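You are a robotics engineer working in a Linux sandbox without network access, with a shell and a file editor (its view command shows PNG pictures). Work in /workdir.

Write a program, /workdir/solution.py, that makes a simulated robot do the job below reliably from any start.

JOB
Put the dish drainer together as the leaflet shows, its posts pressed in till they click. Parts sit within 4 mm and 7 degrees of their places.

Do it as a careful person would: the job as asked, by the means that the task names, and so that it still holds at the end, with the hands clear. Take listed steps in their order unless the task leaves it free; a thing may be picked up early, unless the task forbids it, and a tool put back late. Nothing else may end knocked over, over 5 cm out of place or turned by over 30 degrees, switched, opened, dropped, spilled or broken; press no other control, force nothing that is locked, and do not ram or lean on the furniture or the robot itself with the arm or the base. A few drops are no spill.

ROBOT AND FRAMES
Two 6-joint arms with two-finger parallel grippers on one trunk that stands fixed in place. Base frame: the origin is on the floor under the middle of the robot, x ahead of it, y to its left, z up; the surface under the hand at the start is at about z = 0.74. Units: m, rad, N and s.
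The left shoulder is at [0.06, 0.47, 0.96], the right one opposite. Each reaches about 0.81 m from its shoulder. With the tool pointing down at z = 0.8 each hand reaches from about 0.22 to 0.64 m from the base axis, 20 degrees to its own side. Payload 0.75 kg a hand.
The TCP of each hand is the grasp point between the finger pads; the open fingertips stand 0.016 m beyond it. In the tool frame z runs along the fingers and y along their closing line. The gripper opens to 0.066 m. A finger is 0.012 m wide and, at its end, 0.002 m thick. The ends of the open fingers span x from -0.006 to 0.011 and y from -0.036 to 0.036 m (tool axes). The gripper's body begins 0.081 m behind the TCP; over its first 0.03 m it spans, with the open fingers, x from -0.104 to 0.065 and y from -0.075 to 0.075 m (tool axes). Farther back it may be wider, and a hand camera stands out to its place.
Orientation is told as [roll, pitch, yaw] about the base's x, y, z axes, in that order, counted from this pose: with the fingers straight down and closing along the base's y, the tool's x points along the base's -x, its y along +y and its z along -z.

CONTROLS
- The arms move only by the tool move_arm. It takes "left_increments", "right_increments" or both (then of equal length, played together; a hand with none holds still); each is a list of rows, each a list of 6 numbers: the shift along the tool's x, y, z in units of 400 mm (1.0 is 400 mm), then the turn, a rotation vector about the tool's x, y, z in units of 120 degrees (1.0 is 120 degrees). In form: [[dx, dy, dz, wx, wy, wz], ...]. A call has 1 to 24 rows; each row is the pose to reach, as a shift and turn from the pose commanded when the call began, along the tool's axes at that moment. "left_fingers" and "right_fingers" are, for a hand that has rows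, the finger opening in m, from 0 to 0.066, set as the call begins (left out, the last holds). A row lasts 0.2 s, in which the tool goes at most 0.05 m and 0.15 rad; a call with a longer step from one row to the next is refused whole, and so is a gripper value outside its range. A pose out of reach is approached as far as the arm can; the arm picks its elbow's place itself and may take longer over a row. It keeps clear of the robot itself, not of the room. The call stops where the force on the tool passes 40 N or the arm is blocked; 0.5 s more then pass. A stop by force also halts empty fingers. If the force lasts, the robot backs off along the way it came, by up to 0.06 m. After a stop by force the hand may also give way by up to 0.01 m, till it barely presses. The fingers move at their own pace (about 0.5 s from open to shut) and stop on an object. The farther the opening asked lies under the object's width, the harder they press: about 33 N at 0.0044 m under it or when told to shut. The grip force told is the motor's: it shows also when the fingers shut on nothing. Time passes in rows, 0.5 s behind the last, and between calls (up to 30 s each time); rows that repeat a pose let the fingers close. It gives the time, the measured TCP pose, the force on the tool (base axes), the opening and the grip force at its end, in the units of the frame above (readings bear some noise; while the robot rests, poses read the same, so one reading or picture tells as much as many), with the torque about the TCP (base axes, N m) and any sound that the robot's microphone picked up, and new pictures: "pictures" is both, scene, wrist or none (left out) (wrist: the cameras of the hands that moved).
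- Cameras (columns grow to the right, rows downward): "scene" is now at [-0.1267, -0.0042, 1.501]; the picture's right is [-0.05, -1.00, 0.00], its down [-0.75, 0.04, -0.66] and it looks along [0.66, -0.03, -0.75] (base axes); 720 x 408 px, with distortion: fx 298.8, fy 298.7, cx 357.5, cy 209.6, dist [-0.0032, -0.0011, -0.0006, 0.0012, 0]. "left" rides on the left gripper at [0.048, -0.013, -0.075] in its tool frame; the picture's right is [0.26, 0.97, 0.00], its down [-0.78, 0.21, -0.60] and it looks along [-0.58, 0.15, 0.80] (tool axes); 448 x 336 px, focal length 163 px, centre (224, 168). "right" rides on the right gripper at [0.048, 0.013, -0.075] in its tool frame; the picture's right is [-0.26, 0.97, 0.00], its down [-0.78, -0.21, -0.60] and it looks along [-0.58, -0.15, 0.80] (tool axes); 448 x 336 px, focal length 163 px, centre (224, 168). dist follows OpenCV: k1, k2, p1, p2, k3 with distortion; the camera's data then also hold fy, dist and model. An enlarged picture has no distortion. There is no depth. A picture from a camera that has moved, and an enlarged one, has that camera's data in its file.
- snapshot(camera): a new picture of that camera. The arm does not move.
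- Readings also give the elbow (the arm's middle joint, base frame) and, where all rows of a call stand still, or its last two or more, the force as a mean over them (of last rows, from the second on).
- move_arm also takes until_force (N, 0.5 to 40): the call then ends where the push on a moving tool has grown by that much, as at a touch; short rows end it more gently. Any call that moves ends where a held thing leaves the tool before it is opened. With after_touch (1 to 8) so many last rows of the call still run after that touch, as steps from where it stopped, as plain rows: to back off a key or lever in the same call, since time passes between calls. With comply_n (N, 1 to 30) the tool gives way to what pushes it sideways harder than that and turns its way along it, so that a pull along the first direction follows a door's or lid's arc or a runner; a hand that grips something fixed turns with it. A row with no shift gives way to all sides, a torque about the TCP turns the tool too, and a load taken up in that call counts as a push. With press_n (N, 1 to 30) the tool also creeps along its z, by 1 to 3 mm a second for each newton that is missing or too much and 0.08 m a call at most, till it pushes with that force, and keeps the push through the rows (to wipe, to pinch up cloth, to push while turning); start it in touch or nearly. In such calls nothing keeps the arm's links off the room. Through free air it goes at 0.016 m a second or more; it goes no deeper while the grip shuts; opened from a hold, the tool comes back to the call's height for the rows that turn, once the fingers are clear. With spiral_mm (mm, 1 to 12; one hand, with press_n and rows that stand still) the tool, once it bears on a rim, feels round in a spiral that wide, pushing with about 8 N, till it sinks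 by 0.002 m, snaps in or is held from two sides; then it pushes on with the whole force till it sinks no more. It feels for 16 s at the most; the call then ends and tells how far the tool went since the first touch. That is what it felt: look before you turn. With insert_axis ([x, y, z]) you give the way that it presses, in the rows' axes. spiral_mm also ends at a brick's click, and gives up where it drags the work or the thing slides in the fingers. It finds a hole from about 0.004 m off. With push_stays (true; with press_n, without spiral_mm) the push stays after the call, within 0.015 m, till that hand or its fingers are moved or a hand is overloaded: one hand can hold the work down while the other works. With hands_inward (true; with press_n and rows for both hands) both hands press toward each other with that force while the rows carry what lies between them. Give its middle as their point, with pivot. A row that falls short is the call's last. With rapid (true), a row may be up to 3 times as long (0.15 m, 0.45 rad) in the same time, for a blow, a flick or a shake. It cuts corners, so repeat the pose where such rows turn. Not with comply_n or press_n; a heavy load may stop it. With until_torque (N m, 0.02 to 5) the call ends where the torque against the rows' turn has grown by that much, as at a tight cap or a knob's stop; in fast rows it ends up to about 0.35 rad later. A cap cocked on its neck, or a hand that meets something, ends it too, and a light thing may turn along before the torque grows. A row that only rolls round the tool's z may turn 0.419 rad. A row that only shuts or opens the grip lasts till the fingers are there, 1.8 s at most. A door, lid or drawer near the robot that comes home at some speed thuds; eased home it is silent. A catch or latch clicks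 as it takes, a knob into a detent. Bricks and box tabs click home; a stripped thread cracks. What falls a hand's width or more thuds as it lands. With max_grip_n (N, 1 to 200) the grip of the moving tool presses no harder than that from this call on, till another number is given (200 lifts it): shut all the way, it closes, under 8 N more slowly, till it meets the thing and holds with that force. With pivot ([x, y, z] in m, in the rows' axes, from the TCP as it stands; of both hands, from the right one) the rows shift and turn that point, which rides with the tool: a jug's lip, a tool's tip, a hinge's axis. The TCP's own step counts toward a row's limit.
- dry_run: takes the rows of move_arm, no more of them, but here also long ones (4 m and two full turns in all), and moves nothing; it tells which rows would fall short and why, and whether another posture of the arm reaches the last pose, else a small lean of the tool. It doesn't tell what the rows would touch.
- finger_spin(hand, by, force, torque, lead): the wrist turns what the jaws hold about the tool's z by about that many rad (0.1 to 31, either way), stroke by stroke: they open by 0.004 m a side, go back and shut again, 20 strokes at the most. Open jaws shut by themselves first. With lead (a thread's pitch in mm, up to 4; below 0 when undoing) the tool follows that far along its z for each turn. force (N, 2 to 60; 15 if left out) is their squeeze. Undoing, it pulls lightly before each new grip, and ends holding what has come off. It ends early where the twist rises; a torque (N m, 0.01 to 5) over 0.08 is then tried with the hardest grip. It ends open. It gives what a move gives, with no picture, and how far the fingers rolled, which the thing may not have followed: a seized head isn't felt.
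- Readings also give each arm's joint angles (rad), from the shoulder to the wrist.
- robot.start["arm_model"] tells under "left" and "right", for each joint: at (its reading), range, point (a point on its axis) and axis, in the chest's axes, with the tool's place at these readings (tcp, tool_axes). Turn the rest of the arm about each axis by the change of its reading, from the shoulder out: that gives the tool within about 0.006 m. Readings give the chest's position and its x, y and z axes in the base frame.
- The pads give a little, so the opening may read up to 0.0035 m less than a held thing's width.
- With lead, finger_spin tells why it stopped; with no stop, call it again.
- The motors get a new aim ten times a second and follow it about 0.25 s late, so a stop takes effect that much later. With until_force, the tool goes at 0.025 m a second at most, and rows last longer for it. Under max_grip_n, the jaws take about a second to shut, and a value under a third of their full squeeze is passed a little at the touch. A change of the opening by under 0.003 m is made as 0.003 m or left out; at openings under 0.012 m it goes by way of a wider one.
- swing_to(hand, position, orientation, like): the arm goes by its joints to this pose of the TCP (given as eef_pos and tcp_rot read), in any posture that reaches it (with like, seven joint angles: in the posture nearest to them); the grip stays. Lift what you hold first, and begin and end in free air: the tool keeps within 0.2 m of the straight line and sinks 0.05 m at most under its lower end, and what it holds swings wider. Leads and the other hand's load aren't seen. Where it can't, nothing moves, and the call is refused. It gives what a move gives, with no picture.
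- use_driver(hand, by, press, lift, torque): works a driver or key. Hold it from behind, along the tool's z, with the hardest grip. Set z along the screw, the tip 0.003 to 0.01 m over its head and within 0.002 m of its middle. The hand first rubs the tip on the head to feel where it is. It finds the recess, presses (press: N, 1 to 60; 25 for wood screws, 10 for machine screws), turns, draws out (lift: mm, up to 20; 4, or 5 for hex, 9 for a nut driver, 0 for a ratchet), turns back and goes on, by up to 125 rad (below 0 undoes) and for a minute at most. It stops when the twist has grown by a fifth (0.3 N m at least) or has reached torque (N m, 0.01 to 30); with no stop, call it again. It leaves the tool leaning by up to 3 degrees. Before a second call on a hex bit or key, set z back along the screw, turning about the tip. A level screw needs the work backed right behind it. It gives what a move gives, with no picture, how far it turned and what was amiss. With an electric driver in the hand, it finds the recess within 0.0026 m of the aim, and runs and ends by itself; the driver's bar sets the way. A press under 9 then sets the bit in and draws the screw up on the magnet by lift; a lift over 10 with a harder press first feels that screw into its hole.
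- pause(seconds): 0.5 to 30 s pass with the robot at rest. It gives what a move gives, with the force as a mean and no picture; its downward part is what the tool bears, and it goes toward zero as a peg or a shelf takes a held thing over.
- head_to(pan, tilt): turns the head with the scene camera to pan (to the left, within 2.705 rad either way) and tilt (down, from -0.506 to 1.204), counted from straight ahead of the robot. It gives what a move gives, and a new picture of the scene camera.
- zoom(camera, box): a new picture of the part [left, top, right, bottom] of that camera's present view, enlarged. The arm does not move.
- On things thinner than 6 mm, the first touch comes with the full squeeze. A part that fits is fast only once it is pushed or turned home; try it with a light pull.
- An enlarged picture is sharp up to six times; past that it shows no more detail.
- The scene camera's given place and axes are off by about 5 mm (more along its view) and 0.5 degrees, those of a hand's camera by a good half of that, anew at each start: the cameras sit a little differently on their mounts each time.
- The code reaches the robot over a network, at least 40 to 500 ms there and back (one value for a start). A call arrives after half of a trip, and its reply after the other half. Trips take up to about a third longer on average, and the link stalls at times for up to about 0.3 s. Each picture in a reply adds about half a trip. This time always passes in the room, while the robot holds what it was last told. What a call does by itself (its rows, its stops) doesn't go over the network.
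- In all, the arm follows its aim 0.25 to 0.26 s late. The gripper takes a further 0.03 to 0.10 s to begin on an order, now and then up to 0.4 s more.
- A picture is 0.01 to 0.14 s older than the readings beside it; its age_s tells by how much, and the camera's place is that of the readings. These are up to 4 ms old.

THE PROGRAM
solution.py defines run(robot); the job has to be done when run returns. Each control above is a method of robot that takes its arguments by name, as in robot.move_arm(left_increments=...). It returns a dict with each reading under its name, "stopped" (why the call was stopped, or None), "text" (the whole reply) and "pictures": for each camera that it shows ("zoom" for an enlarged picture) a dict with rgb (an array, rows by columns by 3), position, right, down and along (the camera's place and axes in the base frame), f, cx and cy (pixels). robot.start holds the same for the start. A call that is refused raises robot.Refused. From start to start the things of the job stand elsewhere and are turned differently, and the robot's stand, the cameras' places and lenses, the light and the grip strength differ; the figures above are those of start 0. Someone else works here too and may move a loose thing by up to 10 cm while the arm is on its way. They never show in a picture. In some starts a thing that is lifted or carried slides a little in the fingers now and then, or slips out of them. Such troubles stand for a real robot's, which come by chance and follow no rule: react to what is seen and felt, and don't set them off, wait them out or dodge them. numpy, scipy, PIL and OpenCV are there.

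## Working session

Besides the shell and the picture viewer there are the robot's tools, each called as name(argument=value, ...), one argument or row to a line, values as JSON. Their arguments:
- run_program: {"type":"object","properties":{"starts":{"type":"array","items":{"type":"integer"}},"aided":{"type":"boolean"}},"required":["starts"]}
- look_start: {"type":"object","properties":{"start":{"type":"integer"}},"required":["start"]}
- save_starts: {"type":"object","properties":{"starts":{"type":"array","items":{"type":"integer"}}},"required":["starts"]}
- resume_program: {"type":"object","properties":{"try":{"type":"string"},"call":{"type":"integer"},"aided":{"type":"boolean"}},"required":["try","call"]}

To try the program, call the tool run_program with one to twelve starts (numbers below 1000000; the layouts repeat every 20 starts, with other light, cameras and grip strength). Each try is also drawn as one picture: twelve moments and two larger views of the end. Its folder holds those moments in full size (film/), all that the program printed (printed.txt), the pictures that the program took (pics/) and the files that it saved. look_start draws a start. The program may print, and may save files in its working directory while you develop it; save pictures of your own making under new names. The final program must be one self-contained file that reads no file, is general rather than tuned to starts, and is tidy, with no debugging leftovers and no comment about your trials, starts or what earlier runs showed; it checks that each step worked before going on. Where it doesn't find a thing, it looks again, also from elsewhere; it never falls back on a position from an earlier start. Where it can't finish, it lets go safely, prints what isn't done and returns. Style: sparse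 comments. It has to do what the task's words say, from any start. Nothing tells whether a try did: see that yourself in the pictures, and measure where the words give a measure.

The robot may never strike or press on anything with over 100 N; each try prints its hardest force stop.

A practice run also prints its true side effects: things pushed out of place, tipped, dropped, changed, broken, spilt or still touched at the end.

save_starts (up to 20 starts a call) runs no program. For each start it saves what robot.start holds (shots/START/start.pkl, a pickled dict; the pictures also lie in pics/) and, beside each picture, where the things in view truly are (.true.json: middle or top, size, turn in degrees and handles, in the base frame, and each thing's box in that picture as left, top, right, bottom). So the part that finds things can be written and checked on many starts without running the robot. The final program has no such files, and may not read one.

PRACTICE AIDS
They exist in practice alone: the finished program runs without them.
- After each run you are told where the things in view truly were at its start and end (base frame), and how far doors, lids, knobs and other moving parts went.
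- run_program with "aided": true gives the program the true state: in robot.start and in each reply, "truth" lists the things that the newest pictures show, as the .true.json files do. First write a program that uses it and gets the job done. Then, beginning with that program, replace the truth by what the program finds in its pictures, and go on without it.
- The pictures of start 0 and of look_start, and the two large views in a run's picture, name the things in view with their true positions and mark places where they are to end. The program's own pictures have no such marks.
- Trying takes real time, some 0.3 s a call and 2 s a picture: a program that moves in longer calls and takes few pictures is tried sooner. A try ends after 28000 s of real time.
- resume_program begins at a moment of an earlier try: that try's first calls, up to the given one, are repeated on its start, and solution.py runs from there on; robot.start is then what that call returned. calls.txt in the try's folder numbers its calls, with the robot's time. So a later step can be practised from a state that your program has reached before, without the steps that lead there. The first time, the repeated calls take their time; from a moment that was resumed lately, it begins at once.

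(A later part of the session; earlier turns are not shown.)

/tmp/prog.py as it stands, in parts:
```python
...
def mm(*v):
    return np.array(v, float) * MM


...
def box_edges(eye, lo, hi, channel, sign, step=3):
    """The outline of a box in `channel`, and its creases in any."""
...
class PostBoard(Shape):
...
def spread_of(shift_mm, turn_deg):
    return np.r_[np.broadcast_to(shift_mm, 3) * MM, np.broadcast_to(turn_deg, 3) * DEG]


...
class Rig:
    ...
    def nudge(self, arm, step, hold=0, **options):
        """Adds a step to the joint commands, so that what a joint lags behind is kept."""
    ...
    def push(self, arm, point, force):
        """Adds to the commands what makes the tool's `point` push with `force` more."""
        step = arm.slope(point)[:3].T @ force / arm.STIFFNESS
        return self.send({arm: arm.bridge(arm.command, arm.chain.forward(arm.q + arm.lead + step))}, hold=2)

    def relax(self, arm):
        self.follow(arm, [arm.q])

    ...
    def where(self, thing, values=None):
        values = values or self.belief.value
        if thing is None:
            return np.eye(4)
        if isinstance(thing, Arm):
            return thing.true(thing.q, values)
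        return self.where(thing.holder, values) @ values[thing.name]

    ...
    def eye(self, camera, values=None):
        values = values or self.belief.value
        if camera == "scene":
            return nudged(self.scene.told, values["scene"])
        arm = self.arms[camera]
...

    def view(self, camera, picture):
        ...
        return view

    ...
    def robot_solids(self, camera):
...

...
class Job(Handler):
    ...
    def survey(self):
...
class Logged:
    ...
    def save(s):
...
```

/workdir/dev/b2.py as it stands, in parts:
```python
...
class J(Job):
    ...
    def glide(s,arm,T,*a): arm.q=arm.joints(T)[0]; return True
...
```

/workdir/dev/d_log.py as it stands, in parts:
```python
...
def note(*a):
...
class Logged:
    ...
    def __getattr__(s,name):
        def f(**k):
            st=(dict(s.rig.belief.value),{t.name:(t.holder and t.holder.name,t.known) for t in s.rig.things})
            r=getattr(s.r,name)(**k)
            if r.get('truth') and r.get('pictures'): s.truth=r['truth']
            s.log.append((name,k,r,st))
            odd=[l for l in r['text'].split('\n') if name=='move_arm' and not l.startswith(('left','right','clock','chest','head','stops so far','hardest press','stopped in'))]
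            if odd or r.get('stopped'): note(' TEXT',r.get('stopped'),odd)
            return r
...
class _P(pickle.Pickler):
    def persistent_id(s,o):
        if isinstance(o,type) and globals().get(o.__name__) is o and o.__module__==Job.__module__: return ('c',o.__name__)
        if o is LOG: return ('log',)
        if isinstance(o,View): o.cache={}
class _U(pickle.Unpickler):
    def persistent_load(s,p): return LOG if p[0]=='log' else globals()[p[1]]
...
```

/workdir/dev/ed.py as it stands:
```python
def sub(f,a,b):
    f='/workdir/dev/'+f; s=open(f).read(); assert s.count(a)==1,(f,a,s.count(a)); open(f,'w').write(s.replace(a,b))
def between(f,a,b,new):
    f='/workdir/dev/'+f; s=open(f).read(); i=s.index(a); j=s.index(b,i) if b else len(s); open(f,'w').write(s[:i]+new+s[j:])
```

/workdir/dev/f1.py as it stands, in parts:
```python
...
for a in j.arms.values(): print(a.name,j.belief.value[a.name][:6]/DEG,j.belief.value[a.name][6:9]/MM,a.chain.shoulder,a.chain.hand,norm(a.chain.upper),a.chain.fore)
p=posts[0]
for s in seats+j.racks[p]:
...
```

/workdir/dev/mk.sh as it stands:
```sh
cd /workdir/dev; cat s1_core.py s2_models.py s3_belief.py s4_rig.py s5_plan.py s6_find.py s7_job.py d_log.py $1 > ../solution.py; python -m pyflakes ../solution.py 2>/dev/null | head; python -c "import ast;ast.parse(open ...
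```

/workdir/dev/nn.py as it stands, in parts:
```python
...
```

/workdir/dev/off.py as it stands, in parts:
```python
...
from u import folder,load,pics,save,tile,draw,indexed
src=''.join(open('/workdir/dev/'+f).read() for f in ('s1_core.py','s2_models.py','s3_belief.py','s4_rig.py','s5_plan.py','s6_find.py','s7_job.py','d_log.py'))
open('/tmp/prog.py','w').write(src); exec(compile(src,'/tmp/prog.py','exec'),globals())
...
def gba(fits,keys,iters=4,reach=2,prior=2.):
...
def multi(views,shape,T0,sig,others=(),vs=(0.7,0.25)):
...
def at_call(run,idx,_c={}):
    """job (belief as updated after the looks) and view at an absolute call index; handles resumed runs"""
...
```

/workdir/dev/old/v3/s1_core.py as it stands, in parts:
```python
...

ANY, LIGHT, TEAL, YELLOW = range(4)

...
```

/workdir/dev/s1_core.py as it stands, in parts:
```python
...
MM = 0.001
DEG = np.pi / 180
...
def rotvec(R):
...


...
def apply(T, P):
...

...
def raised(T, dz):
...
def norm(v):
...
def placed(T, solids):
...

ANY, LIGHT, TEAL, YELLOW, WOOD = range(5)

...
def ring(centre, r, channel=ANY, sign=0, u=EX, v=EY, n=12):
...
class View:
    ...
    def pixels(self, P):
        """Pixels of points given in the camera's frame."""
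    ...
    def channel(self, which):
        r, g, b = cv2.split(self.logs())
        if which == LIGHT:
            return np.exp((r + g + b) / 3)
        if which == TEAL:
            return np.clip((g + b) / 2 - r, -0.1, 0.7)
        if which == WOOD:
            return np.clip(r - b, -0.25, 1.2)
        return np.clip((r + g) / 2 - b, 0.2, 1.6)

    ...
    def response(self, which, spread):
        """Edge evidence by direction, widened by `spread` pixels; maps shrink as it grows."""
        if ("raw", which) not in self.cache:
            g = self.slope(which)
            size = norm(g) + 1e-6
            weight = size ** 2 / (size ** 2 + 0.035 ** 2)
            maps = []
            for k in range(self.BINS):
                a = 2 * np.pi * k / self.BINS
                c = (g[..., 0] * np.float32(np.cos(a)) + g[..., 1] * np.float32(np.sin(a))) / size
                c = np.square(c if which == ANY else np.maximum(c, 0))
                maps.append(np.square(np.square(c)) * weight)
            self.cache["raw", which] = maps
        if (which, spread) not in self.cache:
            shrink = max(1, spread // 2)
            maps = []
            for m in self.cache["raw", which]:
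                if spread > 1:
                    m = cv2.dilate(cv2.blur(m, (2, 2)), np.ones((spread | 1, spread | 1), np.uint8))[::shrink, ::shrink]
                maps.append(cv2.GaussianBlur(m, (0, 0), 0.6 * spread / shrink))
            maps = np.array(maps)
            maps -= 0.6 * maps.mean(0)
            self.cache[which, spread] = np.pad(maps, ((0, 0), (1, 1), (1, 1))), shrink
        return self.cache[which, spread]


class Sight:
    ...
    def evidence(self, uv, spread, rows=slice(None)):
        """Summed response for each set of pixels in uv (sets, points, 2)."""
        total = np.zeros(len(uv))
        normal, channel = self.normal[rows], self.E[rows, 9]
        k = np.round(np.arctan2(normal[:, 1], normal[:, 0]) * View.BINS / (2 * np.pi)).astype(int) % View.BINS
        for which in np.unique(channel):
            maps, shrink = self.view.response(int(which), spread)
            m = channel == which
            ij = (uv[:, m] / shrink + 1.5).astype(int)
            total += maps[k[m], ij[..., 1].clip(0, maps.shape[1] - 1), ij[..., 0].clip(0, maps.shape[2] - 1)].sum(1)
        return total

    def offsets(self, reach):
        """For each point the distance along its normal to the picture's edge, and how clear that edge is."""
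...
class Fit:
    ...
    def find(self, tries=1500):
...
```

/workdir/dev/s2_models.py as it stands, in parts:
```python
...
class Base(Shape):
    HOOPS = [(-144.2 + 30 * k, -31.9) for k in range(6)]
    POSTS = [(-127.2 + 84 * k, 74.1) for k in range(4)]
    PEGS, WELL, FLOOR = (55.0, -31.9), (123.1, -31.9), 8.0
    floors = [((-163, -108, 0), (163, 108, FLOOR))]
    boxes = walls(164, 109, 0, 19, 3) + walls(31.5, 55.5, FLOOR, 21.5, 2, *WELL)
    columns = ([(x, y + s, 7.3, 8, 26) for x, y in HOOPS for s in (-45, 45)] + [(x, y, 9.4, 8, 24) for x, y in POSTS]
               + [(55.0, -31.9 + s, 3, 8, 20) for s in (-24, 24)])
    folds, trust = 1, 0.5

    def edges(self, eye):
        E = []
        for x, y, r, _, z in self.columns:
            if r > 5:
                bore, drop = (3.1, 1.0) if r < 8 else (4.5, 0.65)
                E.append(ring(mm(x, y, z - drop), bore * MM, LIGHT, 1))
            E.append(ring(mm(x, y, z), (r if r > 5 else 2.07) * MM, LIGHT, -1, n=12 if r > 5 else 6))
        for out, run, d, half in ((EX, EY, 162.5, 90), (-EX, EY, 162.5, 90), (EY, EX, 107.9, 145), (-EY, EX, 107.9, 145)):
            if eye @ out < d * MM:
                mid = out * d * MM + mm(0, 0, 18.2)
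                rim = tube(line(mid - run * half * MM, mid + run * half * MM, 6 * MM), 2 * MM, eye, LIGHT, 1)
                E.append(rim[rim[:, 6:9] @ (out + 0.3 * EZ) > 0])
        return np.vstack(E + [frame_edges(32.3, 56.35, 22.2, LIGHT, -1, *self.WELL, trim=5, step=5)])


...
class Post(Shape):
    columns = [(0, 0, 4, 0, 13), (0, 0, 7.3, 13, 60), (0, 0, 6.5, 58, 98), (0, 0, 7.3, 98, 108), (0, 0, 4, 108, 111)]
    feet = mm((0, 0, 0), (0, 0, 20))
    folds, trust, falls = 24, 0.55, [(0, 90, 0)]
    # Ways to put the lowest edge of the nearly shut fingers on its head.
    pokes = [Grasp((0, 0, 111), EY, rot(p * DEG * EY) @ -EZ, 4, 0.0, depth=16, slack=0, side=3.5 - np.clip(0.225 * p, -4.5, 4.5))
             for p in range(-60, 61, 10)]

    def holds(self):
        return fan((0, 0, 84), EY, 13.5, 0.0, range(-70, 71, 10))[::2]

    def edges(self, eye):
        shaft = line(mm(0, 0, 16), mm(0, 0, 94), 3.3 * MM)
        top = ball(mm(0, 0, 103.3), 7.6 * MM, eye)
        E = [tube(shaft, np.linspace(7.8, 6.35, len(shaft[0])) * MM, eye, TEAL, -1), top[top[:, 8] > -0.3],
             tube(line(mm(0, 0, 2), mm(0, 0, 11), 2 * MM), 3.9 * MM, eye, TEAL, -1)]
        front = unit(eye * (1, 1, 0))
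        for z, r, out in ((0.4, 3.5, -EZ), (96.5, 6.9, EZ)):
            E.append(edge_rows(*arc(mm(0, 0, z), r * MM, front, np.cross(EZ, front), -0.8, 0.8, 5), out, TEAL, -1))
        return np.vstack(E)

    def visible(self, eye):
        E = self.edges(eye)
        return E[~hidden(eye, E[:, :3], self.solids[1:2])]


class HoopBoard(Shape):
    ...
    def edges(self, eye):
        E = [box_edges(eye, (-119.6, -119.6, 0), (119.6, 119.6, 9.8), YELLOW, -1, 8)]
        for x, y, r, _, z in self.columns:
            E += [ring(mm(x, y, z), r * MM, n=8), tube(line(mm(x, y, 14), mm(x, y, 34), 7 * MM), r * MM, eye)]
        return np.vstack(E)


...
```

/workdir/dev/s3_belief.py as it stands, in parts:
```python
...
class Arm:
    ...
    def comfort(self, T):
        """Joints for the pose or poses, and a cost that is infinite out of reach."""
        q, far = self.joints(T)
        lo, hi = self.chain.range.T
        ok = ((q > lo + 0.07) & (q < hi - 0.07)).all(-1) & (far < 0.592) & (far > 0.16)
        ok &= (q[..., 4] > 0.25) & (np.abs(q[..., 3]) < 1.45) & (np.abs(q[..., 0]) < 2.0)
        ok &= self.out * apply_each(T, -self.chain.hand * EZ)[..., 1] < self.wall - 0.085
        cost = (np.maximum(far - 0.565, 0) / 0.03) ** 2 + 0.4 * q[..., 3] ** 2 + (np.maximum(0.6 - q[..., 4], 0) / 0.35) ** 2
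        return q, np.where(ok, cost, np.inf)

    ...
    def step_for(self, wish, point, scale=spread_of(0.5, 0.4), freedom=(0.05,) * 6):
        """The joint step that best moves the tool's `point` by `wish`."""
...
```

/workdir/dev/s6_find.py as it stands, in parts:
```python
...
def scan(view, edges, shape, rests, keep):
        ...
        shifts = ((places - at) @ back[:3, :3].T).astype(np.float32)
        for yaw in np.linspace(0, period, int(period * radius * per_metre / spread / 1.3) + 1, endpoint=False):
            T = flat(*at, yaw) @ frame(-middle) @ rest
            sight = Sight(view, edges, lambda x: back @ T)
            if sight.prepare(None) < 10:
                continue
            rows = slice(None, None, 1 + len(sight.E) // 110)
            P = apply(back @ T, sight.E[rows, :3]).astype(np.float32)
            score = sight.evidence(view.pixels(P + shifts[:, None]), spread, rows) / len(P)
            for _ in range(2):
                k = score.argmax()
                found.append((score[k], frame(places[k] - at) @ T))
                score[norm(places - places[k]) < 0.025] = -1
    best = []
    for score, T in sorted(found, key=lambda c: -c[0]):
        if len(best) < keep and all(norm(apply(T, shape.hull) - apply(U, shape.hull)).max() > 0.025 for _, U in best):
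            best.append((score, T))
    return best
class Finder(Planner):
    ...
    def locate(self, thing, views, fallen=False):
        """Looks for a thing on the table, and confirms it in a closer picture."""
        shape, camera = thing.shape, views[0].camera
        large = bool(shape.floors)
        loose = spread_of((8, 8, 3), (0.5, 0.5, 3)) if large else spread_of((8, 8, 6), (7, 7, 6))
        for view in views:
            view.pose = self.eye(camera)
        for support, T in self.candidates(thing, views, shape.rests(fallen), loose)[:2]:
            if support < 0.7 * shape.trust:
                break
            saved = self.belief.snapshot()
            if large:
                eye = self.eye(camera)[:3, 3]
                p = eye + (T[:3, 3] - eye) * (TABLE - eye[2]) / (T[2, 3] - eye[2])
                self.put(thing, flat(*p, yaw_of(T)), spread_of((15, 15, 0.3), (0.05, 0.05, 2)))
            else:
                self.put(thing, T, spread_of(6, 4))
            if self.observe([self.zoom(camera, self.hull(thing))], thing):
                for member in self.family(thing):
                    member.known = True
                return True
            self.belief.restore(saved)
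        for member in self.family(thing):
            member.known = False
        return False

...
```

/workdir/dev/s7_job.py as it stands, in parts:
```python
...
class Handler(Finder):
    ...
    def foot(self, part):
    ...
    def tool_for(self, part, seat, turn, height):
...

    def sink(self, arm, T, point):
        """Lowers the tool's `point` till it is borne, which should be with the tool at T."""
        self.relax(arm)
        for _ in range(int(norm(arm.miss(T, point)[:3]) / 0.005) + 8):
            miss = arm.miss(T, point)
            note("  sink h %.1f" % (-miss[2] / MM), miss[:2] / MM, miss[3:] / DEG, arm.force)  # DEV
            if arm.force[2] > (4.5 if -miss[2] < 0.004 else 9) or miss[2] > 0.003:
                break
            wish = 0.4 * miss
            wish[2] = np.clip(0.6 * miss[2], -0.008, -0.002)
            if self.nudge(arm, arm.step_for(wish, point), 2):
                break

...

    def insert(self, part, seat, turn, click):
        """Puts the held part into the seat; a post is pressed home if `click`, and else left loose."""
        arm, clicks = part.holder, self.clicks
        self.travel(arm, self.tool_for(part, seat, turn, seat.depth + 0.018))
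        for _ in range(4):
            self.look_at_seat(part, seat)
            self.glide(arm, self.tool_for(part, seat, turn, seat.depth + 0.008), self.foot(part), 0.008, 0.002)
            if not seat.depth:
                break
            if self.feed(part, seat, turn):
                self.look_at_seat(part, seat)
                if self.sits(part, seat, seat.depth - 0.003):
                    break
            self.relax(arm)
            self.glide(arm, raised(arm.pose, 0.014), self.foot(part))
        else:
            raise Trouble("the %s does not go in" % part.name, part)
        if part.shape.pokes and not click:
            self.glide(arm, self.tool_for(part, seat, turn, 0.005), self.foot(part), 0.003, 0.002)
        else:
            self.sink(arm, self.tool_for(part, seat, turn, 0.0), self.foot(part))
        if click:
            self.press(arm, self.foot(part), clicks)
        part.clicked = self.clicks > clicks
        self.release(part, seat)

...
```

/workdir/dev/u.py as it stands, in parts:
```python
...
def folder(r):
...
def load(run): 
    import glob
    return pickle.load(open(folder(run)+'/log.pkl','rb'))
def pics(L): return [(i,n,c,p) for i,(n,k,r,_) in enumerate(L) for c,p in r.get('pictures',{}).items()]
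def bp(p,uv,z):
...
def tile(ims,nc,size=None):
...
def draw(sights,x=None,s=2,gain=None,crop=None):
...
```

```bash
cd /workdir/dev; python - <<'E'
from ed import *
sub('s1_core.py',"ANY, LIGHT, TEAL, YELLOW = range(4)","ANY, LIGHT, TEAL, YELLOW, WOOD = range(5)")
sub('s1_core.py',"""        return np.clip((r + g) / 2 - b, 0.2, 1.6)""","""        if which == WOOD:
            return np.clip(r - b, -0.25, 1.2)
        return np.clip((r + g) / 2 - b, 0.2, 1.6)""")
E
cat > f3.py <<'E'
from off import *
import off
off.note=lambda *a:None
G=off.G={'h':120.,'t':10.,'r':8.,'b':4.2,'z':28.}
def pe(eye):
    h=G['h']
    E=[box_edges(eye,(-h,-h,0),(h,h,G['t']),WOOD,-1,8)]+[box_edges(eye,lo,hi,ANY,0,5) for lo,hi in PostBoard.boxes]
    for x,y in PostBoard.POSTS: E+=[ring(mm(x,y,G['z']),G['r']*MM,n=8),ring(mm(x,y,G['z']),G['b']*MM,LIGHT,1,n=8)]
    return np.vstack(E)
fits=[];ims=[]
for run,idx in (('022:1',(8,888,592)),('022:10',(8,598))):
  for i in idx:
    g,v=at_call(run,i); t=g.post_board; v.solids=g.robot_solids('scene')
    oth=[s for o in g.things if o is not t and o.known for s in placed(g.where(o),o.shape.solids)]
    sh=copy.copy(t.shape); sh.edges=pe
    f=multi([v],sh,g.where(t),spread_of((3,3,1),(.1,.1,1)),oth).find(); fits.append(f); print(run,i,f.support)
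gba(fits,['h','t','r','b','z'])
save('v',tile([cv2.resize(draw(f.sights,f.x),None,fx=.45,fy=.45,interpolation=cv2.INTER_AREA) for f in fits],2))
E
python f3.py
```

```text
022:1 8 0.7195401703172277
022:1 888 0.6392065279780823
022:1 592 0.6529366538465524
022:10 8 0.7887704768722454
022:10 598 0.7573632389437842
h=119.61(0.08) t=8.13(0.13) r=7.80(0.14) b=4.20(2.00) z=25.84(0.29) support [0.93 0.76 0.83 0.91 0.84]
```

```bash
cd /workdir/dev; ls ../runs/022_start1/pics | head -8; ls ../runs/022_start1/pics | wc -l; du -sh ../runs/022_start1/*.pkl | sort -h | tail -3; python - <<'E'
from u import *
L=load('022:1'); P=pics(L); print([(i,c) for i,n,c,p in P[:8]],len(P)); print(P[5][3].keys(),P[5][3]['rgb'].shape)
import glob
im=cv2.imread(sorted(glob.glob(folder('022:1')+'/pics/*.png'))[5])[:,:,::-1]; print(sorted(glob.glob(folder('022:1')+'/pics/*.png'))[5], [np.abs(im.astype(int)-p[3]['rgb']).max() for p in P[:8] if p[3]['rgb'].shape==im.shape])
E
```

```text
000_left.json
000_left.png
000_right.json
000_right.png
000_scene.json
000_scene.png
002_scene.json
002_scene.png
482
2.2M	../runs/022_start1/state_848.pkl
2.2M	../runs/022_start1/state_90.pkl
154M	../runs/022_start1/log.pkl
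[(0, 'scene'), (0, 'right'), (0, 'left'), (2, 'scene'), (3, 'zoom'), (4, 'zoom'), (5, 'zoom'), (6, 'zoom')] 241
dict_keys(['position', 'right', 'down', 'along', 'f', 'cx', 'cy', 'age_s', 'rgb']) (411, 720, 3)
/workdir/runs/022_start1/pics/004_zoom.png [np.int64(217), np.int64(0), np.int64(228), np.int64(228)]
```

```bash
cd /workdir/dev; python nn.py 022:1 | grep -E "sink|PLACED|press" | head -120 | cut -c1-100
```

```text
79 sink h 11.3 [0.1 -0.6] [-0.8 -0.3 0.2] [-1.6 0.3 0.6]
80 sink h 7.1 [-0.4 0.2] [-0.7 -0.2 0.2] [-0.1 0.1 1.1]
81 sink h 3.8 [-0.5 0.9] [-0.4 -0.1 0.4] [-0.5 -0.4 1.6]
82 sink h 1.0 [-0.2 0.7] [-0.3 -0.1 0.3] [1.0 -1.7 0.7]
83 sink h -1.1 [-0.2 1.1] [-0.0 0.1 0.3] [0.0 -2.2 9.1]
90 PLACED hoop 1 [0.8 -0.4 0.9]
136 sink h 12.0 [-0.1 -0.3] [-0.2 -0.1 0.2] [0.3 2.0 0.6]
137 sink h 6.1 [-0.4 0.8] [-0.1 -0.0 0.1] [0.0 0.0 1.0]
138 sink h 2.8 [-0.7 1.0] [-0.0 0.1 0.2] [0.3 -1.0 1.3]
139 sink h 1.2 [-0.7 0.6] [-0.0 0.1 0.1] [0.1 -1.6 1.2]
140 sink h -0.1 [-0.2 0.5] [-0.0 -0.0 0.0] [0.2 -0.8 1.3]
141 sink h -0.5 [-0.2 0.9] [0.1 -0.0 0.2] [-0.9 -0.4 6.1]
148 PLACED hoop 2 [0.7 0.0 0.3]
196 sink h 12.4 [-0.4 -0.7] [0.1 0.2 -0.1] [0.6 -1.7 1.3]
197 sink h 7.3 [-0.8 -0.8] [0.1 0.3 -0.2] [-0.6 -0.1 1.0]
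198 sink h 3.0 [-0.7 0.4] [0.2 0.1 -0.1] [-0.4 -0.0 1.2]
199 sink h 1.2 [-0.4 0.5] [0.2 0.0 0.0] [0.6 -0.6 1.3]
200 sink h 0.2 [-0.6 0.3] [0.1 0.2 0.1] [-1.2 1.7 3.8]
201 sink h 0.3 [-0.8 0.4] [0.0 0.3 0.2] [-1.9 2.2 6.1]
208 PLACED hoop 3 [1.6 0.2 0.6]
253 sink h 12.2 [0.2 0.0] [-0.1 -0.1 0.3] [0.6 -1.1 1.3]
254 sink h 6.8 [-0.2 0.8] [0.1 0.1 0.3] [0.6 -1.3 1.5]
255 sink h 3.0 [-0.4 0.6] [-0.0 0.0 0.4] [0.1 -0.9 1.2]
256 sink h 0.4 [0.1 0.7] [-0.0 -0.1 0.3] [0.4 -1.0 1.3]
257 sink h -0.6 [0.2 0.7] [0.2 -0.1 0.1] [-0.0 -1.3 2.1]
258 sink h -1.1 [0.1 0.8] [0.2 -0.1 -0.0] [-0.3 -0.4 8.9]
265 PLACED hoop 4 [0.6 -0.4 0.6]
311 sink h 10.7 [0.2 -0.3] [-0.1 -0.1 0.2] [0.0 2.3 0.2]
312 sink h 5.9 [0.3 -0.2] [-0.2 -0.3 0.1] [0.5 0.5 0.8]
313 sink h 3.0 [-0.1 0.3] [-0.1 -0.2 -0.1] [0.2 0.2 1.2]
314 sink h 1.0 [-0.4 0.3] [0.0 -0.1 -0.1] [0.6 -0.6 0.9]
315 sink h -0.9 [-0.4 0.3] [0.0 0.1 -0.0] [0.6 -0.8 2.0]
316 sink h -1.3 [-0.4 0.6] [0.1 0.0 0.0] [-0.5 -0.2 5.9]
323 PLACED hoop 5 [0.8 -0.7 0.5]
370 sink h 11.2 [0.1 -0.9] [-0.0 0.0 -0.3] [-0.4 1.2 0.9]
371 sink h 6.8 [-0.8 0.2] [-0.0 0.1 0.1] [0.0 0.8 1.6]
372 sink h 3.1 [-1.0 0.4] [0.1 0.2 0.2] [0.3 0.4 1.8]
373 sink h 1.2 [-0.5 0.5] [0.1 0.1 0.2] [0.8 0.7 1.7]
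374 sink h -0.9 [-0.5 0.5] [0.1 0.1 0.2] [1.2 0.9 2.0]
375 sink h -1.4 [-0.5 0.6] [0.1 0.0 0.3] [-0.8 2.0 6.4]
382 PLACED hoop 6 [0.7 -0.6 0.5]
415 sink h 6.3 [-0.1 -0.6] [-0.1 0.5 -0.1] [0.9 2.1 0.5]
416 sink h 5.3 [-0.3 -0.7] [-0.2 0.6 -0.1] [-0.3 0.0 1.6]
417 sink h 2.6 [0.3 -0.2] [-0.1 0.2 0.0] [-0.8 -2.1 0.9]
418 sink h -0.0 [0.4 0.4] [-0.0 0.2 -0.1] [-0.9 -2.0 2.0]
419 sink h -0.0 [0.2 0.4] [-0.0 0.2 0.0] [-1.8 -2.5 5.6]
426 PLACED sponge dish [0.8 -0.7 0.4]
455 sink h 8.0 [-0.4 0.0] [0.5 0.2 -0.2] [-0.1 -0.8 0.3]
456 sink h 5.6 [-0.3 -0.8] [0.4 0.1 -0.1] [-0.6 -1.2 0.7]
457 sink h 3.3 [-0.5 -0.8] [0.2 0.0 -0.1] [-0.1 0.0 1.7]
458 sink h 1.2 [-0.3 -0.8] [0.1 0.0 -0.2] [-0.0 0.4 1.6]
459 sink h -0.0 [-0.6 -0.8] [0.1 0.0 -0.2] [0.3 -0.1 2.2]
460 sink h -0.5 [-1.1 -0.9] [0.0 0.1 -0.1] [0.7 -0.4 12.0]
467 PLACED cutlery cup [1.1 -1.1 0.5]
510 sink h 68.9 [0.5 1.0] [0.4 0.1 0.2] [-1.8 -1.1 -0.5]
511 sink h 64.2 [-0.9 -0.9] [0.2 0.2 0.1] [0.4 0.2 1.8]
512 sink h 56.9 [-1.0 -0.3] [0.1 0.3 0.1] [0.9 0.8 2.2]
513 sink h 49.8 [-0.9 -0.2] [0.1 0.4 0.1] [1.0 1.3 2.2]
514 sink h 41.3 [-0.1 -0.1] [0.0 0.1 -0.0] [1.1 1.3 1.8]
515 sink h 32.7 [0.0 0.0] [0.1 0.0 0.1] [0.1 0.9 1.6]
516 sink h 25.4 [-0.3 -0.2] [0.1 0.0 0.0] [0.4 0.2 1.8]
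517 sink h 17.8 [-0.5 -0.4] [-0.0 0.1 0.0] [0.9 1.2 1.5]
518 sink h 8.8 [0.2 0.3] [0.1 -0.0 -0.0] [0.9 0.7 1.3]
519 sink h 4.1 [-0.1 -0.7] [-0.1 -0.0 -0.0] [0.4 0.4 1.6]
520 sink h 2.0 [-0.3 -0.5] [0.1 -0.0 -0.1] [-0.2 0.1 1.9]
521 sink h 0.3 [-0.1 -0.6] [0.1 -0.1 -0.1] [-0.1 -0.1 2.1]
522 sink h -0.6 [-0.3 -0.9] [-0.1 -0.0 -0.1] [-0.9 -0.6 8.7]
529 PLACED divider 2 [0.2 0.7 0.3]
571 sink h 69.8 [0.5 1.4] [0.2 -0.0 -0.2] [-0.7 0.5 0.3]
572 sink h 66.7 [-1.1 -0.4] [0.0 0.3 -0.2] [0.4 0.1 2.4]
573 sink h 58.0 [-0.9 -0.3] [0.1 0.3 -0.2] [0.7 1.2 1.8]
574 sink h 50.3 [-0.7 -0.2] [-0.1 0.1 -0.1] [0.9 0.8 1.9]
575 sink h 42.5 [0.1 0.2] [0.0 -0.0 -0.1] [1.2 0.9 1.8]
576 sink h 33.6 [0.0 0.3] [0.1 -0.2 0.0] [0.7 0.9 2.0]
577 sink h 26.2 [-0.1 0.2] [0.1 -0.1 -0.0] [0.8 0.8 1.8]
578 sink h 17.4 [0.2 -0.1] [0.1 -0.1 -0.1] [0.8 1.2 2.0]
579 sink h 10.3 [0.5 0.1] [0.0 -0.2 -0.1] [0.9 1.2 1.5]
580 sink h 2.7 [0.6 0.1] [-0.1 -0.1 0.1] [0.2 0.4 1.4]
581 sink h -0.2 [1.3 0.8] [0.1 -0.2 0.2] [-1.1 -1.1 3.1]
582 sink h -0.3 [1.0 0.6] [0.1 -0.2 0.2] [-1.1 -1.2 7.0]
589 PLACED divider 1 [0.9 0.5 0.1]
639 PLACED post 1 [0.2 1.0 0.4]
685 sink h 7.0 [0.9 0.9] [1.0 -0.7 -0.6] [-1.4 0.6 0.4]
686 sink h 4.8 [0.3 1.4] [0.8 -0.4 -0.4] [-0.8 -0.4 1.8]
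687 sink h 1.5 [0.1 1.3] [0.7 -0.3 -0.3] [-1.0 -0.2 1.5]
688 sink h 1.1 [-0.2 1.7] [0.5 -0.1 -0.2] [-1.4 -0.3 4.5]
688 press [0.0 0.0 0.0] [-1.4 -0.3 4.5] [-0.3 6.9 10.9 -8.8 -8.0 0.9]
689 press [0.3 -0.3 -0.2] [2.3 -2.7 12.5] [-0.2 15.0 16.3 -2.4 -0.9 -1.1]
690 press [0.4 -0.2 -0.2] [1.2 -1.0 13.4] [0.3 20.9 17.8 2.4 -5.5 -2.7]
691 press [0.7 -0.9 -0.4] [2.2 -1.8 16.9] [0.0 30.3 15.6 1.5 2.6 -3.0]
692 press [0.9 -1.1 -0.5] [1.7 -1.1 18.0] [0.3 36.3 17.8 1.6 0.1 -2.8]
693 press [0.3 0.1 -1.7] [0.0 1.2 23.0] [2.2 43.8 15.4 -1.0 1.6 -0.6]
700 PLACED post 1 [1.4 0.4 0.7]
748 sink h 5.7 [0.3 0.0] [0.2 0.4 -0.2] [1.3 1.4 1.3]
749 sink h 5.2 [0.6 -0.9] [-0.1 0.4 -0.4] [0.6 -0.1 2.1]
750 sink h 2.0 [0.7 0.2] [0.2 0.2 -0.0] [-1.7 -1.6 1.2]
751 sink h 1.1 [0.3 0.1] [0.1 0.3 0.1] [-3.1 -3.1 2.7]
752 sink h 1.0 [-0.2 -1.4] [-0.2 0.2 -0.1] [-7.2 -7.5 3.6]
753 sink h 1.0 [-0.4 -1.8] [-0.3 0.2 -0.1] [-2.1 -2.5 4.0]
754 sink h 1.0 [-0.6 -2.3] [-0.4 0.2 -0.0] [-3.7 -3.0 5.0]
754 press [0.0 0.0 0.0] [-3.7 -3.0 5.0] [-2.1 15.6 5.4 -2.4 -6.2 1.0]
755 press [-0.0 0.0 -0.2] [0.1 -0.4 9.8] [-0.1 26.4 18.2 -4.0 7.1 5.6]
756 press [-0.7 -1.0 -1.2] [2.1 1.5 16.2] [-0.1 35.4 26.1 -5.9 9.2 -1.1]
763 PLACED post 2 [0.3 0.1 0.2]
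806 sink h 7.0 [0.7 -1.1] [-1.2 0.3 0.7] [-3.6 -3.3 -0.1]
807 sink h 5.9 [1.1 -1.2] [-1.0 0.1 0.2] [-5.9 -6.2 0.1]
808 sink h 2.1 [1.4 -0.2] [-0.4 -0.1 0.3] [-5.7 -5.9 -0.1]
809 sink h 0.8 [0.6 -1.0] [-0.1 -0.1 0.3] [-6.8 -6.6 0.0]
810 sink h 0.7 [0.5 -1.1] [-0.1 -0.1 0.2] [-2.7 -2.4 1.4]
811 sink h 0.3 [-0.3 -1.8] [-0.3 0.1 0.1] [-3.0 -2.5 2.1]
812 sink h -0.1 [-2.9 -3.9] [-0.8 0.6 0.1] [2.6 3.0 8.3]
812 press [0.0 0.0 0.0] [2.6 3.0 8.3] [-0.8 4.4 16.5 -6.8 -8.2 -2.3]
813 press [1.4 0.3 -0.0] [-0.3 0.7 9.5] [-0.4 13.4 13.6 -1.5 -2.4 0.7]
814 press [1.1 0.1 -0.2] [3.4 3.8 12.7] [1.2 20.8 22.6 1.5 -2.8 2.1]
815 press [1.6 0.8 -0.4] [3.0 3.0 14.5] [2.0 28.4 20.1 2.6 -1.4 4.3]
816 press [1.8 1.1 -0.5] [-1.2 -1.2 14.8] [2.2 36.5 19.7 2.4 -1.5 5.4]
817 press [0.1 -0.8 -1.9] [1.4 0.8 21.6] [1.7 46.5 24.5 6.2 0.4 3.7]
824 PLACED post 3 [3.1 -1.6 1.1]
867 sink h 4.9 [0.3 0.0] [-0.3 0.4 0.1] [-3.0 -2.0 0.3]
868 sink h 4.8 [-0.1 -0.7] [-0.5 0.5 0.1] [-4.5 -3.9 1.3]
```

```bash
cd /workdir/dev; python - <<'E'
from ed import *
sub('s2_models.py',"E = [box_edges(eye, (-119.6, -119.6, 0), (119.6, 119.6, 9.8), YELLOW, -1, 8)]","E = [box_edges(eye, (-119.6, -119.6, 0), (119.6, 119.6, 9.8), WOOD, -1, 8)]")
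sub('s2_models.py',"""9.8), YELLOW, -1, 8)]
                         + [box_edges(eye, lo, hi, ANY, 0, 5) for lo, hi in self.boxes])""","""9.8), WOOD, -1, 8)]
                         + [box_edges(eye, lo, hi, ANY, 0, 5) for lo, hi in self.boxes]
                         + [ring(mm(x, y, 27.6), 7.8 * MM, n=8) for x, y in self.POSTS])""")
sub('s2_models.py',"folds, trust = 1, 0.5\n","folds, trust = 1, 0.42\n")
sub('s2_models.py',"folds, trust, falls = 24, 0.55","folds, trust, falls = 36, 0.55")
sub('s2_models.py',"range(-70, 71, 10))[::2]","range(-65, 66, 5))[::2]")
sub('s3_belief.py',"ok = ((q > lo + 0.07) & (q < hi - 0.07)).all(-1) & (far < 0.592)","ok = ((q > lo + 0.05) & (q < hi - 0.05)).all(-1) & (far < 0.596)")
between('s7_job.py',"    def sink(self","    def insert(self",'''    def sink(self, arm, T, point, short=-0.003):
        """Lowers the tool's `point` till it is borne, which should be with the tool at T, or is only `short` above."""
        self.relax(arm)
        for _ in range(int(norm(arm.miss(T, point)[:3]) / 0.005) + 8):
            miss = arm.miss(T, point)
            note("  sink h %.1f" % (-miss[2] / MM), miss[:2] / MM, miss[3:] / DEG, arm.force)  # DEV
            if arm.force[2] > (4.5 if -miss[2] < 0.004 else 9) or -miss[2] < short:
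                break
            wish = 0.4 * miss
            wish[2] = np.clip(0.6 * miss[2], -0.008, -0.002)
            if self.nudge(arm, arm.step_for(wish, point), 2):
                break

    def press(self, arm, point, clicks):
        """Pushes the tool's `point` straight down till a further click is heard or the fingers slide."""
        top = start = apply(arm.pose, point)
        for _ in range(16):
            here = apply(arm.pose, point)
            note("  press", (here - top) / MM, arm.force, arm.lead * 1e3)  # DEV
            if self.clicks > clicks or arm.force[2] > 33 or norm(here - start) > 0.0045 or norm(here - top) > 0.008:
                break
            if arm.force[2] < 4:
                start = here
            if self.push(arm, point, np.r_[0.6 * arm.force[:2] * (arm.force[2] > 4), -4]):
                break
        return self.clicks > clicks

''')
sub('s7_job.py',"""        if part.shape.pokes and not click:
            self.glide(arm, self.tool_for(part, seat, turn, 0.005), self.foot(part), 0.003, 0.002)
        else:
            self.sink(arm, self.tool_for(part, seat, turn, 0.0), self.foot(part))
        if click:
            self.press(arm, self.foot(part), clicks)
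""","""        seated = self.tool_for(part, seat, turn, 0.0)
        if click:
            self.sink(arm, seated, self.foot(part), 0.002)
            self.press(arm, self.foot(part), clicks)
        elif part.shape.pokes:
            self.glide(arm, raised(seated, 0.005), self.foot(part), 0.003, 0.002)
        else:
            self.sink(arm, seated, self.foot(part))
""")
sub('d_log.py',"s.log.append((name,k,r,st))","s.log.append((name,k,{**r,'pictures':{c:{a:b for a,b in p.items() if a!='rgb'} for c,p in r.get('pictures',{}).items()}},st))")
sub('d_log.py',"        if isinstance(o,View): o.cache={}\n","        if isinstance(o,View): o.cache={}; o.rgb=None\n")
sub('u.py',"    return pickle.load(open(folder(run)+'/log.pkl','rb'))\n","""    L=pickle.load(open(folder(run)+'/log.pkl','rb')); d=folder(run)
    o=0 if 'arm_model' in L[0][2] and not L[0][2].get('clock',0)>0 else min(int(s.split('_')[-1][:-4]) for s in glob.glob(d+'/state_*.pkl'))
    for i,e in enumerate(L):
        for c,p in list(e[2].get('pictures',{}).items()):
            if 'rgb' not in p: e[2]['pictures'][c]=Lazy(p,'%s/pics/%03d_%s.png'%(d,i+o,c))
    return L
class Lazy(dict):
    def __init__(s,p,f): super().__init__(p); s.f=f
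    def __missing__(s,k):
        assert k=='rgb'; return cv2.imread(s.f)[:,:,::-1].copy()
""")
E
ls ../runs/021_start14/pics | head -5; python f1.py | head -16 | cut -c1-60; python b2.py 0 4 10 15 19 7 9
```

```text
214_zoom.json
214_zoom.png
216_zoom.json
216_zoom.png
217_zoom.json
base [ 0.53 -0.    0.74] -93.49406093469455 board [ 0.52 -0.
left [-0.39  0.07 -0.17  2.84 -1.34  0.41] [-1.53 -3.89  2.0
right [-0.17  0.42 -0.45 -2.66  2.61  1.59] [ 0.7  -1.81  1.
[0.61 0.12 0.75]
   left 0.37 4 4 minfar [0.46 0.47 0.49 0.52 0.56 0.59 0.62 
   right inf 0 0 minfar [0.62 0.63 0.66 0.68 0.71 0.75 0.78 
[0.6  0.04 0.75]
   left 0.69 3 3 minfar [0.51 0.52 0.54 0.57 0.6  0.63 0.67 
   right inf 0 0 minfar [0.56 0.57 0.59 0.62 0.65 0.68 0.72 
[ 0.6  -0.05  0.75]
   left inf 0 0 minfar [0.56 0.57 0.59 0.62 0.65 0.68 0.72 0
   right 0.76 3 10 minfar [0.5  0.51 0.53 0.56 0.59 0.63 0.6
[ 0.59 -0.13  0.75]
   left inf 0 0 minfar [0.61 0.62 0.65 0.67 0.7  0.74 0.78 0
   right 0.18 9 21 minfar [0.45 0.46 0.48 0.51 0.54 0.57 0.6
[ 0.6  -0.23  0.75]
0  h:L10 h:L30 h:L10 h:L10 h:L10 h:L10 s:R12w c:R12 d:R20 d:R10 p:R40>b p:L40 p:R40>b p:L40 p:R40 p:R25 4s
4  h:L10 h:L30 h:L30 h:L30 h:L30 h:L30 s:R0w c:R0 d:R10 d:R0 p:R35>b p:L40 p:R50 p:R35 p:R20 7s
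10  h:L30 h:L30 h:L30 h:L10 h:L10 h:L10 s:R12w c:R0 d:R20 d:R10 p:R40>b p:L50 p:R60 p:R40 p:R25 4s
15  h:L10 h:L30 h:L30 h:L30 h:L30 h:L30 s:R0w c:R0 d:R10 d:R0 p:R35>b p:L40 p:R50 p:R35 p:R20 7s
19  h:L10 h:L30 h:L30 h:L10 h:L10 h:L10 s:R0w c:R0 d:R10 d:R0 p:R30>b p:L40 p:R50 p:R35 p:R20 5s
7  h:L30 h:L30 h:L10 h:L10 h:L10 h:L10 s:R0w>[0.26 0.  ] s:L0w c:R0>[0.26 0.  ] c:L0 d:L30 d:L30 p:L45 p:R35 p:R15 p:R0 7s
9  h:L30 h:L30 h:L30 h:L30 h:L30 h:L10 s:R24w c:R24 d:R50 d:R30 p:R35 p:R20 p:R5 p:R0 4s
```

```bash
cd /workdir/dev; sed -i 's/^p=posts\[0\]/sh=Post()\nfor p in posts: p.shape=sh\np=posts[0]/' f1.py; python f1.py | head -16 | cut -c1-30
```

```text
base [ 0.53 -0.    0.74] -93.4
left [-0.39  0.07 -0.17  2.84 
right [-0.17  0.42 -0.45 -2.66
[0.61 0.12 0.75]
   left 0.27 18 23 minfar [0.4
   right inf 0 0 minfar [0.62 
[0.6  0.04 0.75]
   left 0.68 5 5 minfar [0.51 
   right 2.35 2 15 minfar [0.5
[ 0.6  -0.05  0.75]
   left inf 0 0 minfar [0.56 0
   right 0.63 6 13 minfar [0.5
[ 0.59 -0.13  0.75]
   left inf 0 0 minfar [0.62 0
   right 0.20 17 32 minfar [0.
[ 0.6  -0.23  0.75]
```

```bash
cd /workdir/dev; free -m; cat > f4.py <<'E'
from off import *
import off,resource
off.note=lambda *a:print(*[('s%.2f n%d'%(x.support,x.count) if isinstance(x,Fit) else x) for x in a]) if 'see' in a[0] else None
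d=folder(sys.argv[1])
import json
def pic(i,c):
    p=json.load(open('%s/pics/%03d_%s.json'%(d,i,c))); return p
L=pickle.load(open('/tmp/L12.pkl','rb'))
print('rss0',resource.getrusage(0).ru_maxrss/1e3)
class R:
    start=L[0][2]; i=0
    def __getattr__(s,n):
        def f(**k):
            R.i+=1; assert L[R.i][0]==n,(n,L[R.i][0]); return L[R.i][2]
        return f
j=Job(R()); j.calibrate=lambda a:None; j.park=lambda a:None
t=time.time(); j.survey(); print('rss',resource.getrusage(0).ru_maxrss/1e3,time.time()-t)
E
python -c "
from u import *
pickle.dump(load('022:1')[:12],open('/tmp/L12.pkl','wb'))"; python f4.py 022:1
```

```text
               total        used        free      shared  buff/cache   available
Mem:            3984         327        3244          13         634        3656
Swap:              0           0           0
rss0 99.576
  see base ['scene'] 0 s0.88 n568
  see cutlery cup ['scene'] 0 s0.95 n343
  see post board ['scene'] 0 s0.60 n268
  see sponge dish ['scene'] 0 s0.80 n262
  see hoop board ['scene'] 0 s0.70 n351
rss 1100.048 23.819134950637817
```

```bash
cd /workdir/dev; python - <<'E'
from ed import *
sub('s1_core.py',"                maps.append(np.square(np.square(c)) * weight)","                maps.append(cv2.convertScaleAbs(np.square(np.square(c)) * weight, alpha=127))")
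sub('s1_core.py',"""            maps -= 0.6 * maps.mean(0)
""","""            maps = maps.astype(np.int8) - np.round(0.6 * maps.mean(0)).astype(np.int8)
""")
sub('s1_core.py',"        return total\n\n    def offsets","        return total / 127\n\n    def offsets")
sub('s6_find.py',"""            score = sight.evidence(view.pixels(P + shifts[:, None]), spread, rows) / len(P)
""","""            score = np.concatenate([sight.evidence(view.pixels(P + some[:, None]), spread, rows)
                                    for some in np.array_split(shifts, 1 + len(shifts) // 1500)]) / len(P)
""")
E
python f4.py 022:1
```

```text
rss0 99.252
  see base ['scene'] 0 s0.88 n568
  see cutlery cup ['scene'] 0 s0.95 n343
  see post board ['scene'] 0 s0.59 n268
  see sponge dish ['scene'] 0 s0.89 n194
  see hoop board ['scene'] 0 s0.70 n351
rss 433.592 21.827802658081055
```

```bash
cd /workdir/dev; python - <<'E'
from ed import *
sub('s6_find.py',"            view.pose = self.eye(camera)\n","            view.pose, view.cache = self.eye(camera), {}\n")
E
cat >> f4.py <<'E'
for t in (j.dish,j.cup,j.base,j.post_board): print(t.name,j.where(t)[:3,3]*1e3,rotvec(j.where(t)[:3,:3])/DEG)
E
python f4.py 022:1; MALLOC_ARENA_MAX=1 python f4.py 022:1 | grep rss; python nn.py 022:1 0 12; python -c "import cv2;print(cv2.getNumThreads())"
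```

```text
rss0 99.48
  see base ['scene'] 0 s0.88 n568
  see cutlery cup ['scene'] 0 s0.95 n343
  see post board ['scene'] 0 s0.59 n268
  see sponge dish ['scene'] 0 s0.89 n194
  see hoop board ['scene'] 0 s0.70 n351
rss 336.932 21.03774666786194
sponge dish [ 416.68 -307.46  745.52] [-0.3  -0.61 89.5 ]
cutlery cup [ 348.89 -400.09  748.74] [  0.15  -0.15 109.31]
base [421.67  20.08 740.04] [  0.01  -0.02 -87.66]
post board [ 433.13 -309.1   739.93] [ -0.01   0.01 -90.51]
rss0 99.292
rss 337.284 20.15647530555725
5 cand base 0.32 [0.5 0.07 0.74] 174 s0.14 n538 x1.4
5 cand base 0.32 [0.42 0.02 0.75] -88 s0.88 n568 x2.8
5 cand base 0.30 [0.51 0.08 0.74] 179 s0.12 n586 x1.2
5 cand base 0.29 [0.51 0.08 0.74] 179 s0.14 n586 x2.6
5 cand base 0.28 [0.44 0.08 0.74] -4 s0.16 n538 x1.2
5 cand base 0.25 [ 0.38 -0.3 0.74] 150 s0.11 n553 x1.5
6 see base [scene] 0 s0.88 n568 x1.1
6 cand cutlery cup 0.57 [ 0.35 -0.4 0.75] 109 s0.86 n343 x0.2
6 cand cutlery cup 0.32 [ 0.34 -0.09 0.76] 92 s0.43 n343 x2.1
6 cand cutlery cup 0.32 [ 0.5 -0.35 0.75] 56 s0.20 n281 x1.6
6 cand cutlery cup 0.30 [ 0.5 -0.29 0.75] 61 s0.22 n343 x2.1
6 cand cutlery cup 0.30 [ 0.48 -0.24 0.75] 80 s0.30 n343 x0.9
6 cand cutlery cup 0.30 [ 0.5 -0.25 0.75] 68 s0.25 n343 x1.7
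7 see cutlery cup [scene] 0 s0.95 n343 x0.1
7 cand post board 0.41 [ 0.43 -0.31 0.74] -90 s0.79 n614 x1.7
7 cand post board 0.39 [ 0.43 -0.31 0.74] -90 s0.79 n614 x1.9
7 cand post board 0.36 [ 0.43 -0.31 0.74] -90 s0.79 n614 x3.8
7 cand post board 0.33 [ 0.43 -0.31 0.74] -90 s0.74 n616 x3.2
7 cand post board 0.32 [ 0.43 -0.31 0.74] -90 s0.79 n614 x4.1
7 cand post board 0.25 [ 0.43 -0.2 0.74] -90 s0.34 n574 x1.8
8 see post board [scene] 0 s0.41 n237 x0.5
8 cand sponge dish 0.54 [ 0.42 -0.31 0.74] 89 s0.79 n195 x1.1
8 cand sponge dish 0.36 [ 0.41 -0.31 0.75] 91 s0.64 n216 x3.0
8 cand sponge dish 0.33 [0.47 0.41 0.75] 90 s0.41 n256 x1.2
8 cand sponge dish 0.31 [ 0.41 -0.3 0.76] 89 s0.79 n260 x2.6
8 cand sponge dish 0.29 [0.47 0.24 0.75] 87 s0.28 n223 x2.3
8 cand sponge dish 0.29 [ 0.39 -0.33 0.75] 173 s0.39 n192 x1.6
9 see sponge dish [scene] 0 s0.78 n261 x0.1
9 cand hoop board 0.38 [0.41 0.34 0.74] 88 s0.70 n989 x0.9
9 cand hoop board 0.32 [0.41 0.3 0.74] 88 s0.59 n961 x2.0
9 cand hoop board 0.31 [0.41 0.3 0.74] 88 s0.58 n961 x2.8
9 cand hoop board 0.30 [0.41 0.34 0.74] 88 s0.70 n989 x4.1
9 cand hoop board 0.29 [0.41 0.26 0.74] 88 s0.50 n970 x4.1
9 cand hoop board 0.28 [ 0.42 -0.22 0.74] -1 s0.21 n877 x1.4
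10 see hoop board [scene] 0 s0.59 n351 x0.8
11 fingers left s0.85 n66 x0.9
2
```

```bash
cd /workdir/dev; sh mk.sh
```

```text
(no output)
```

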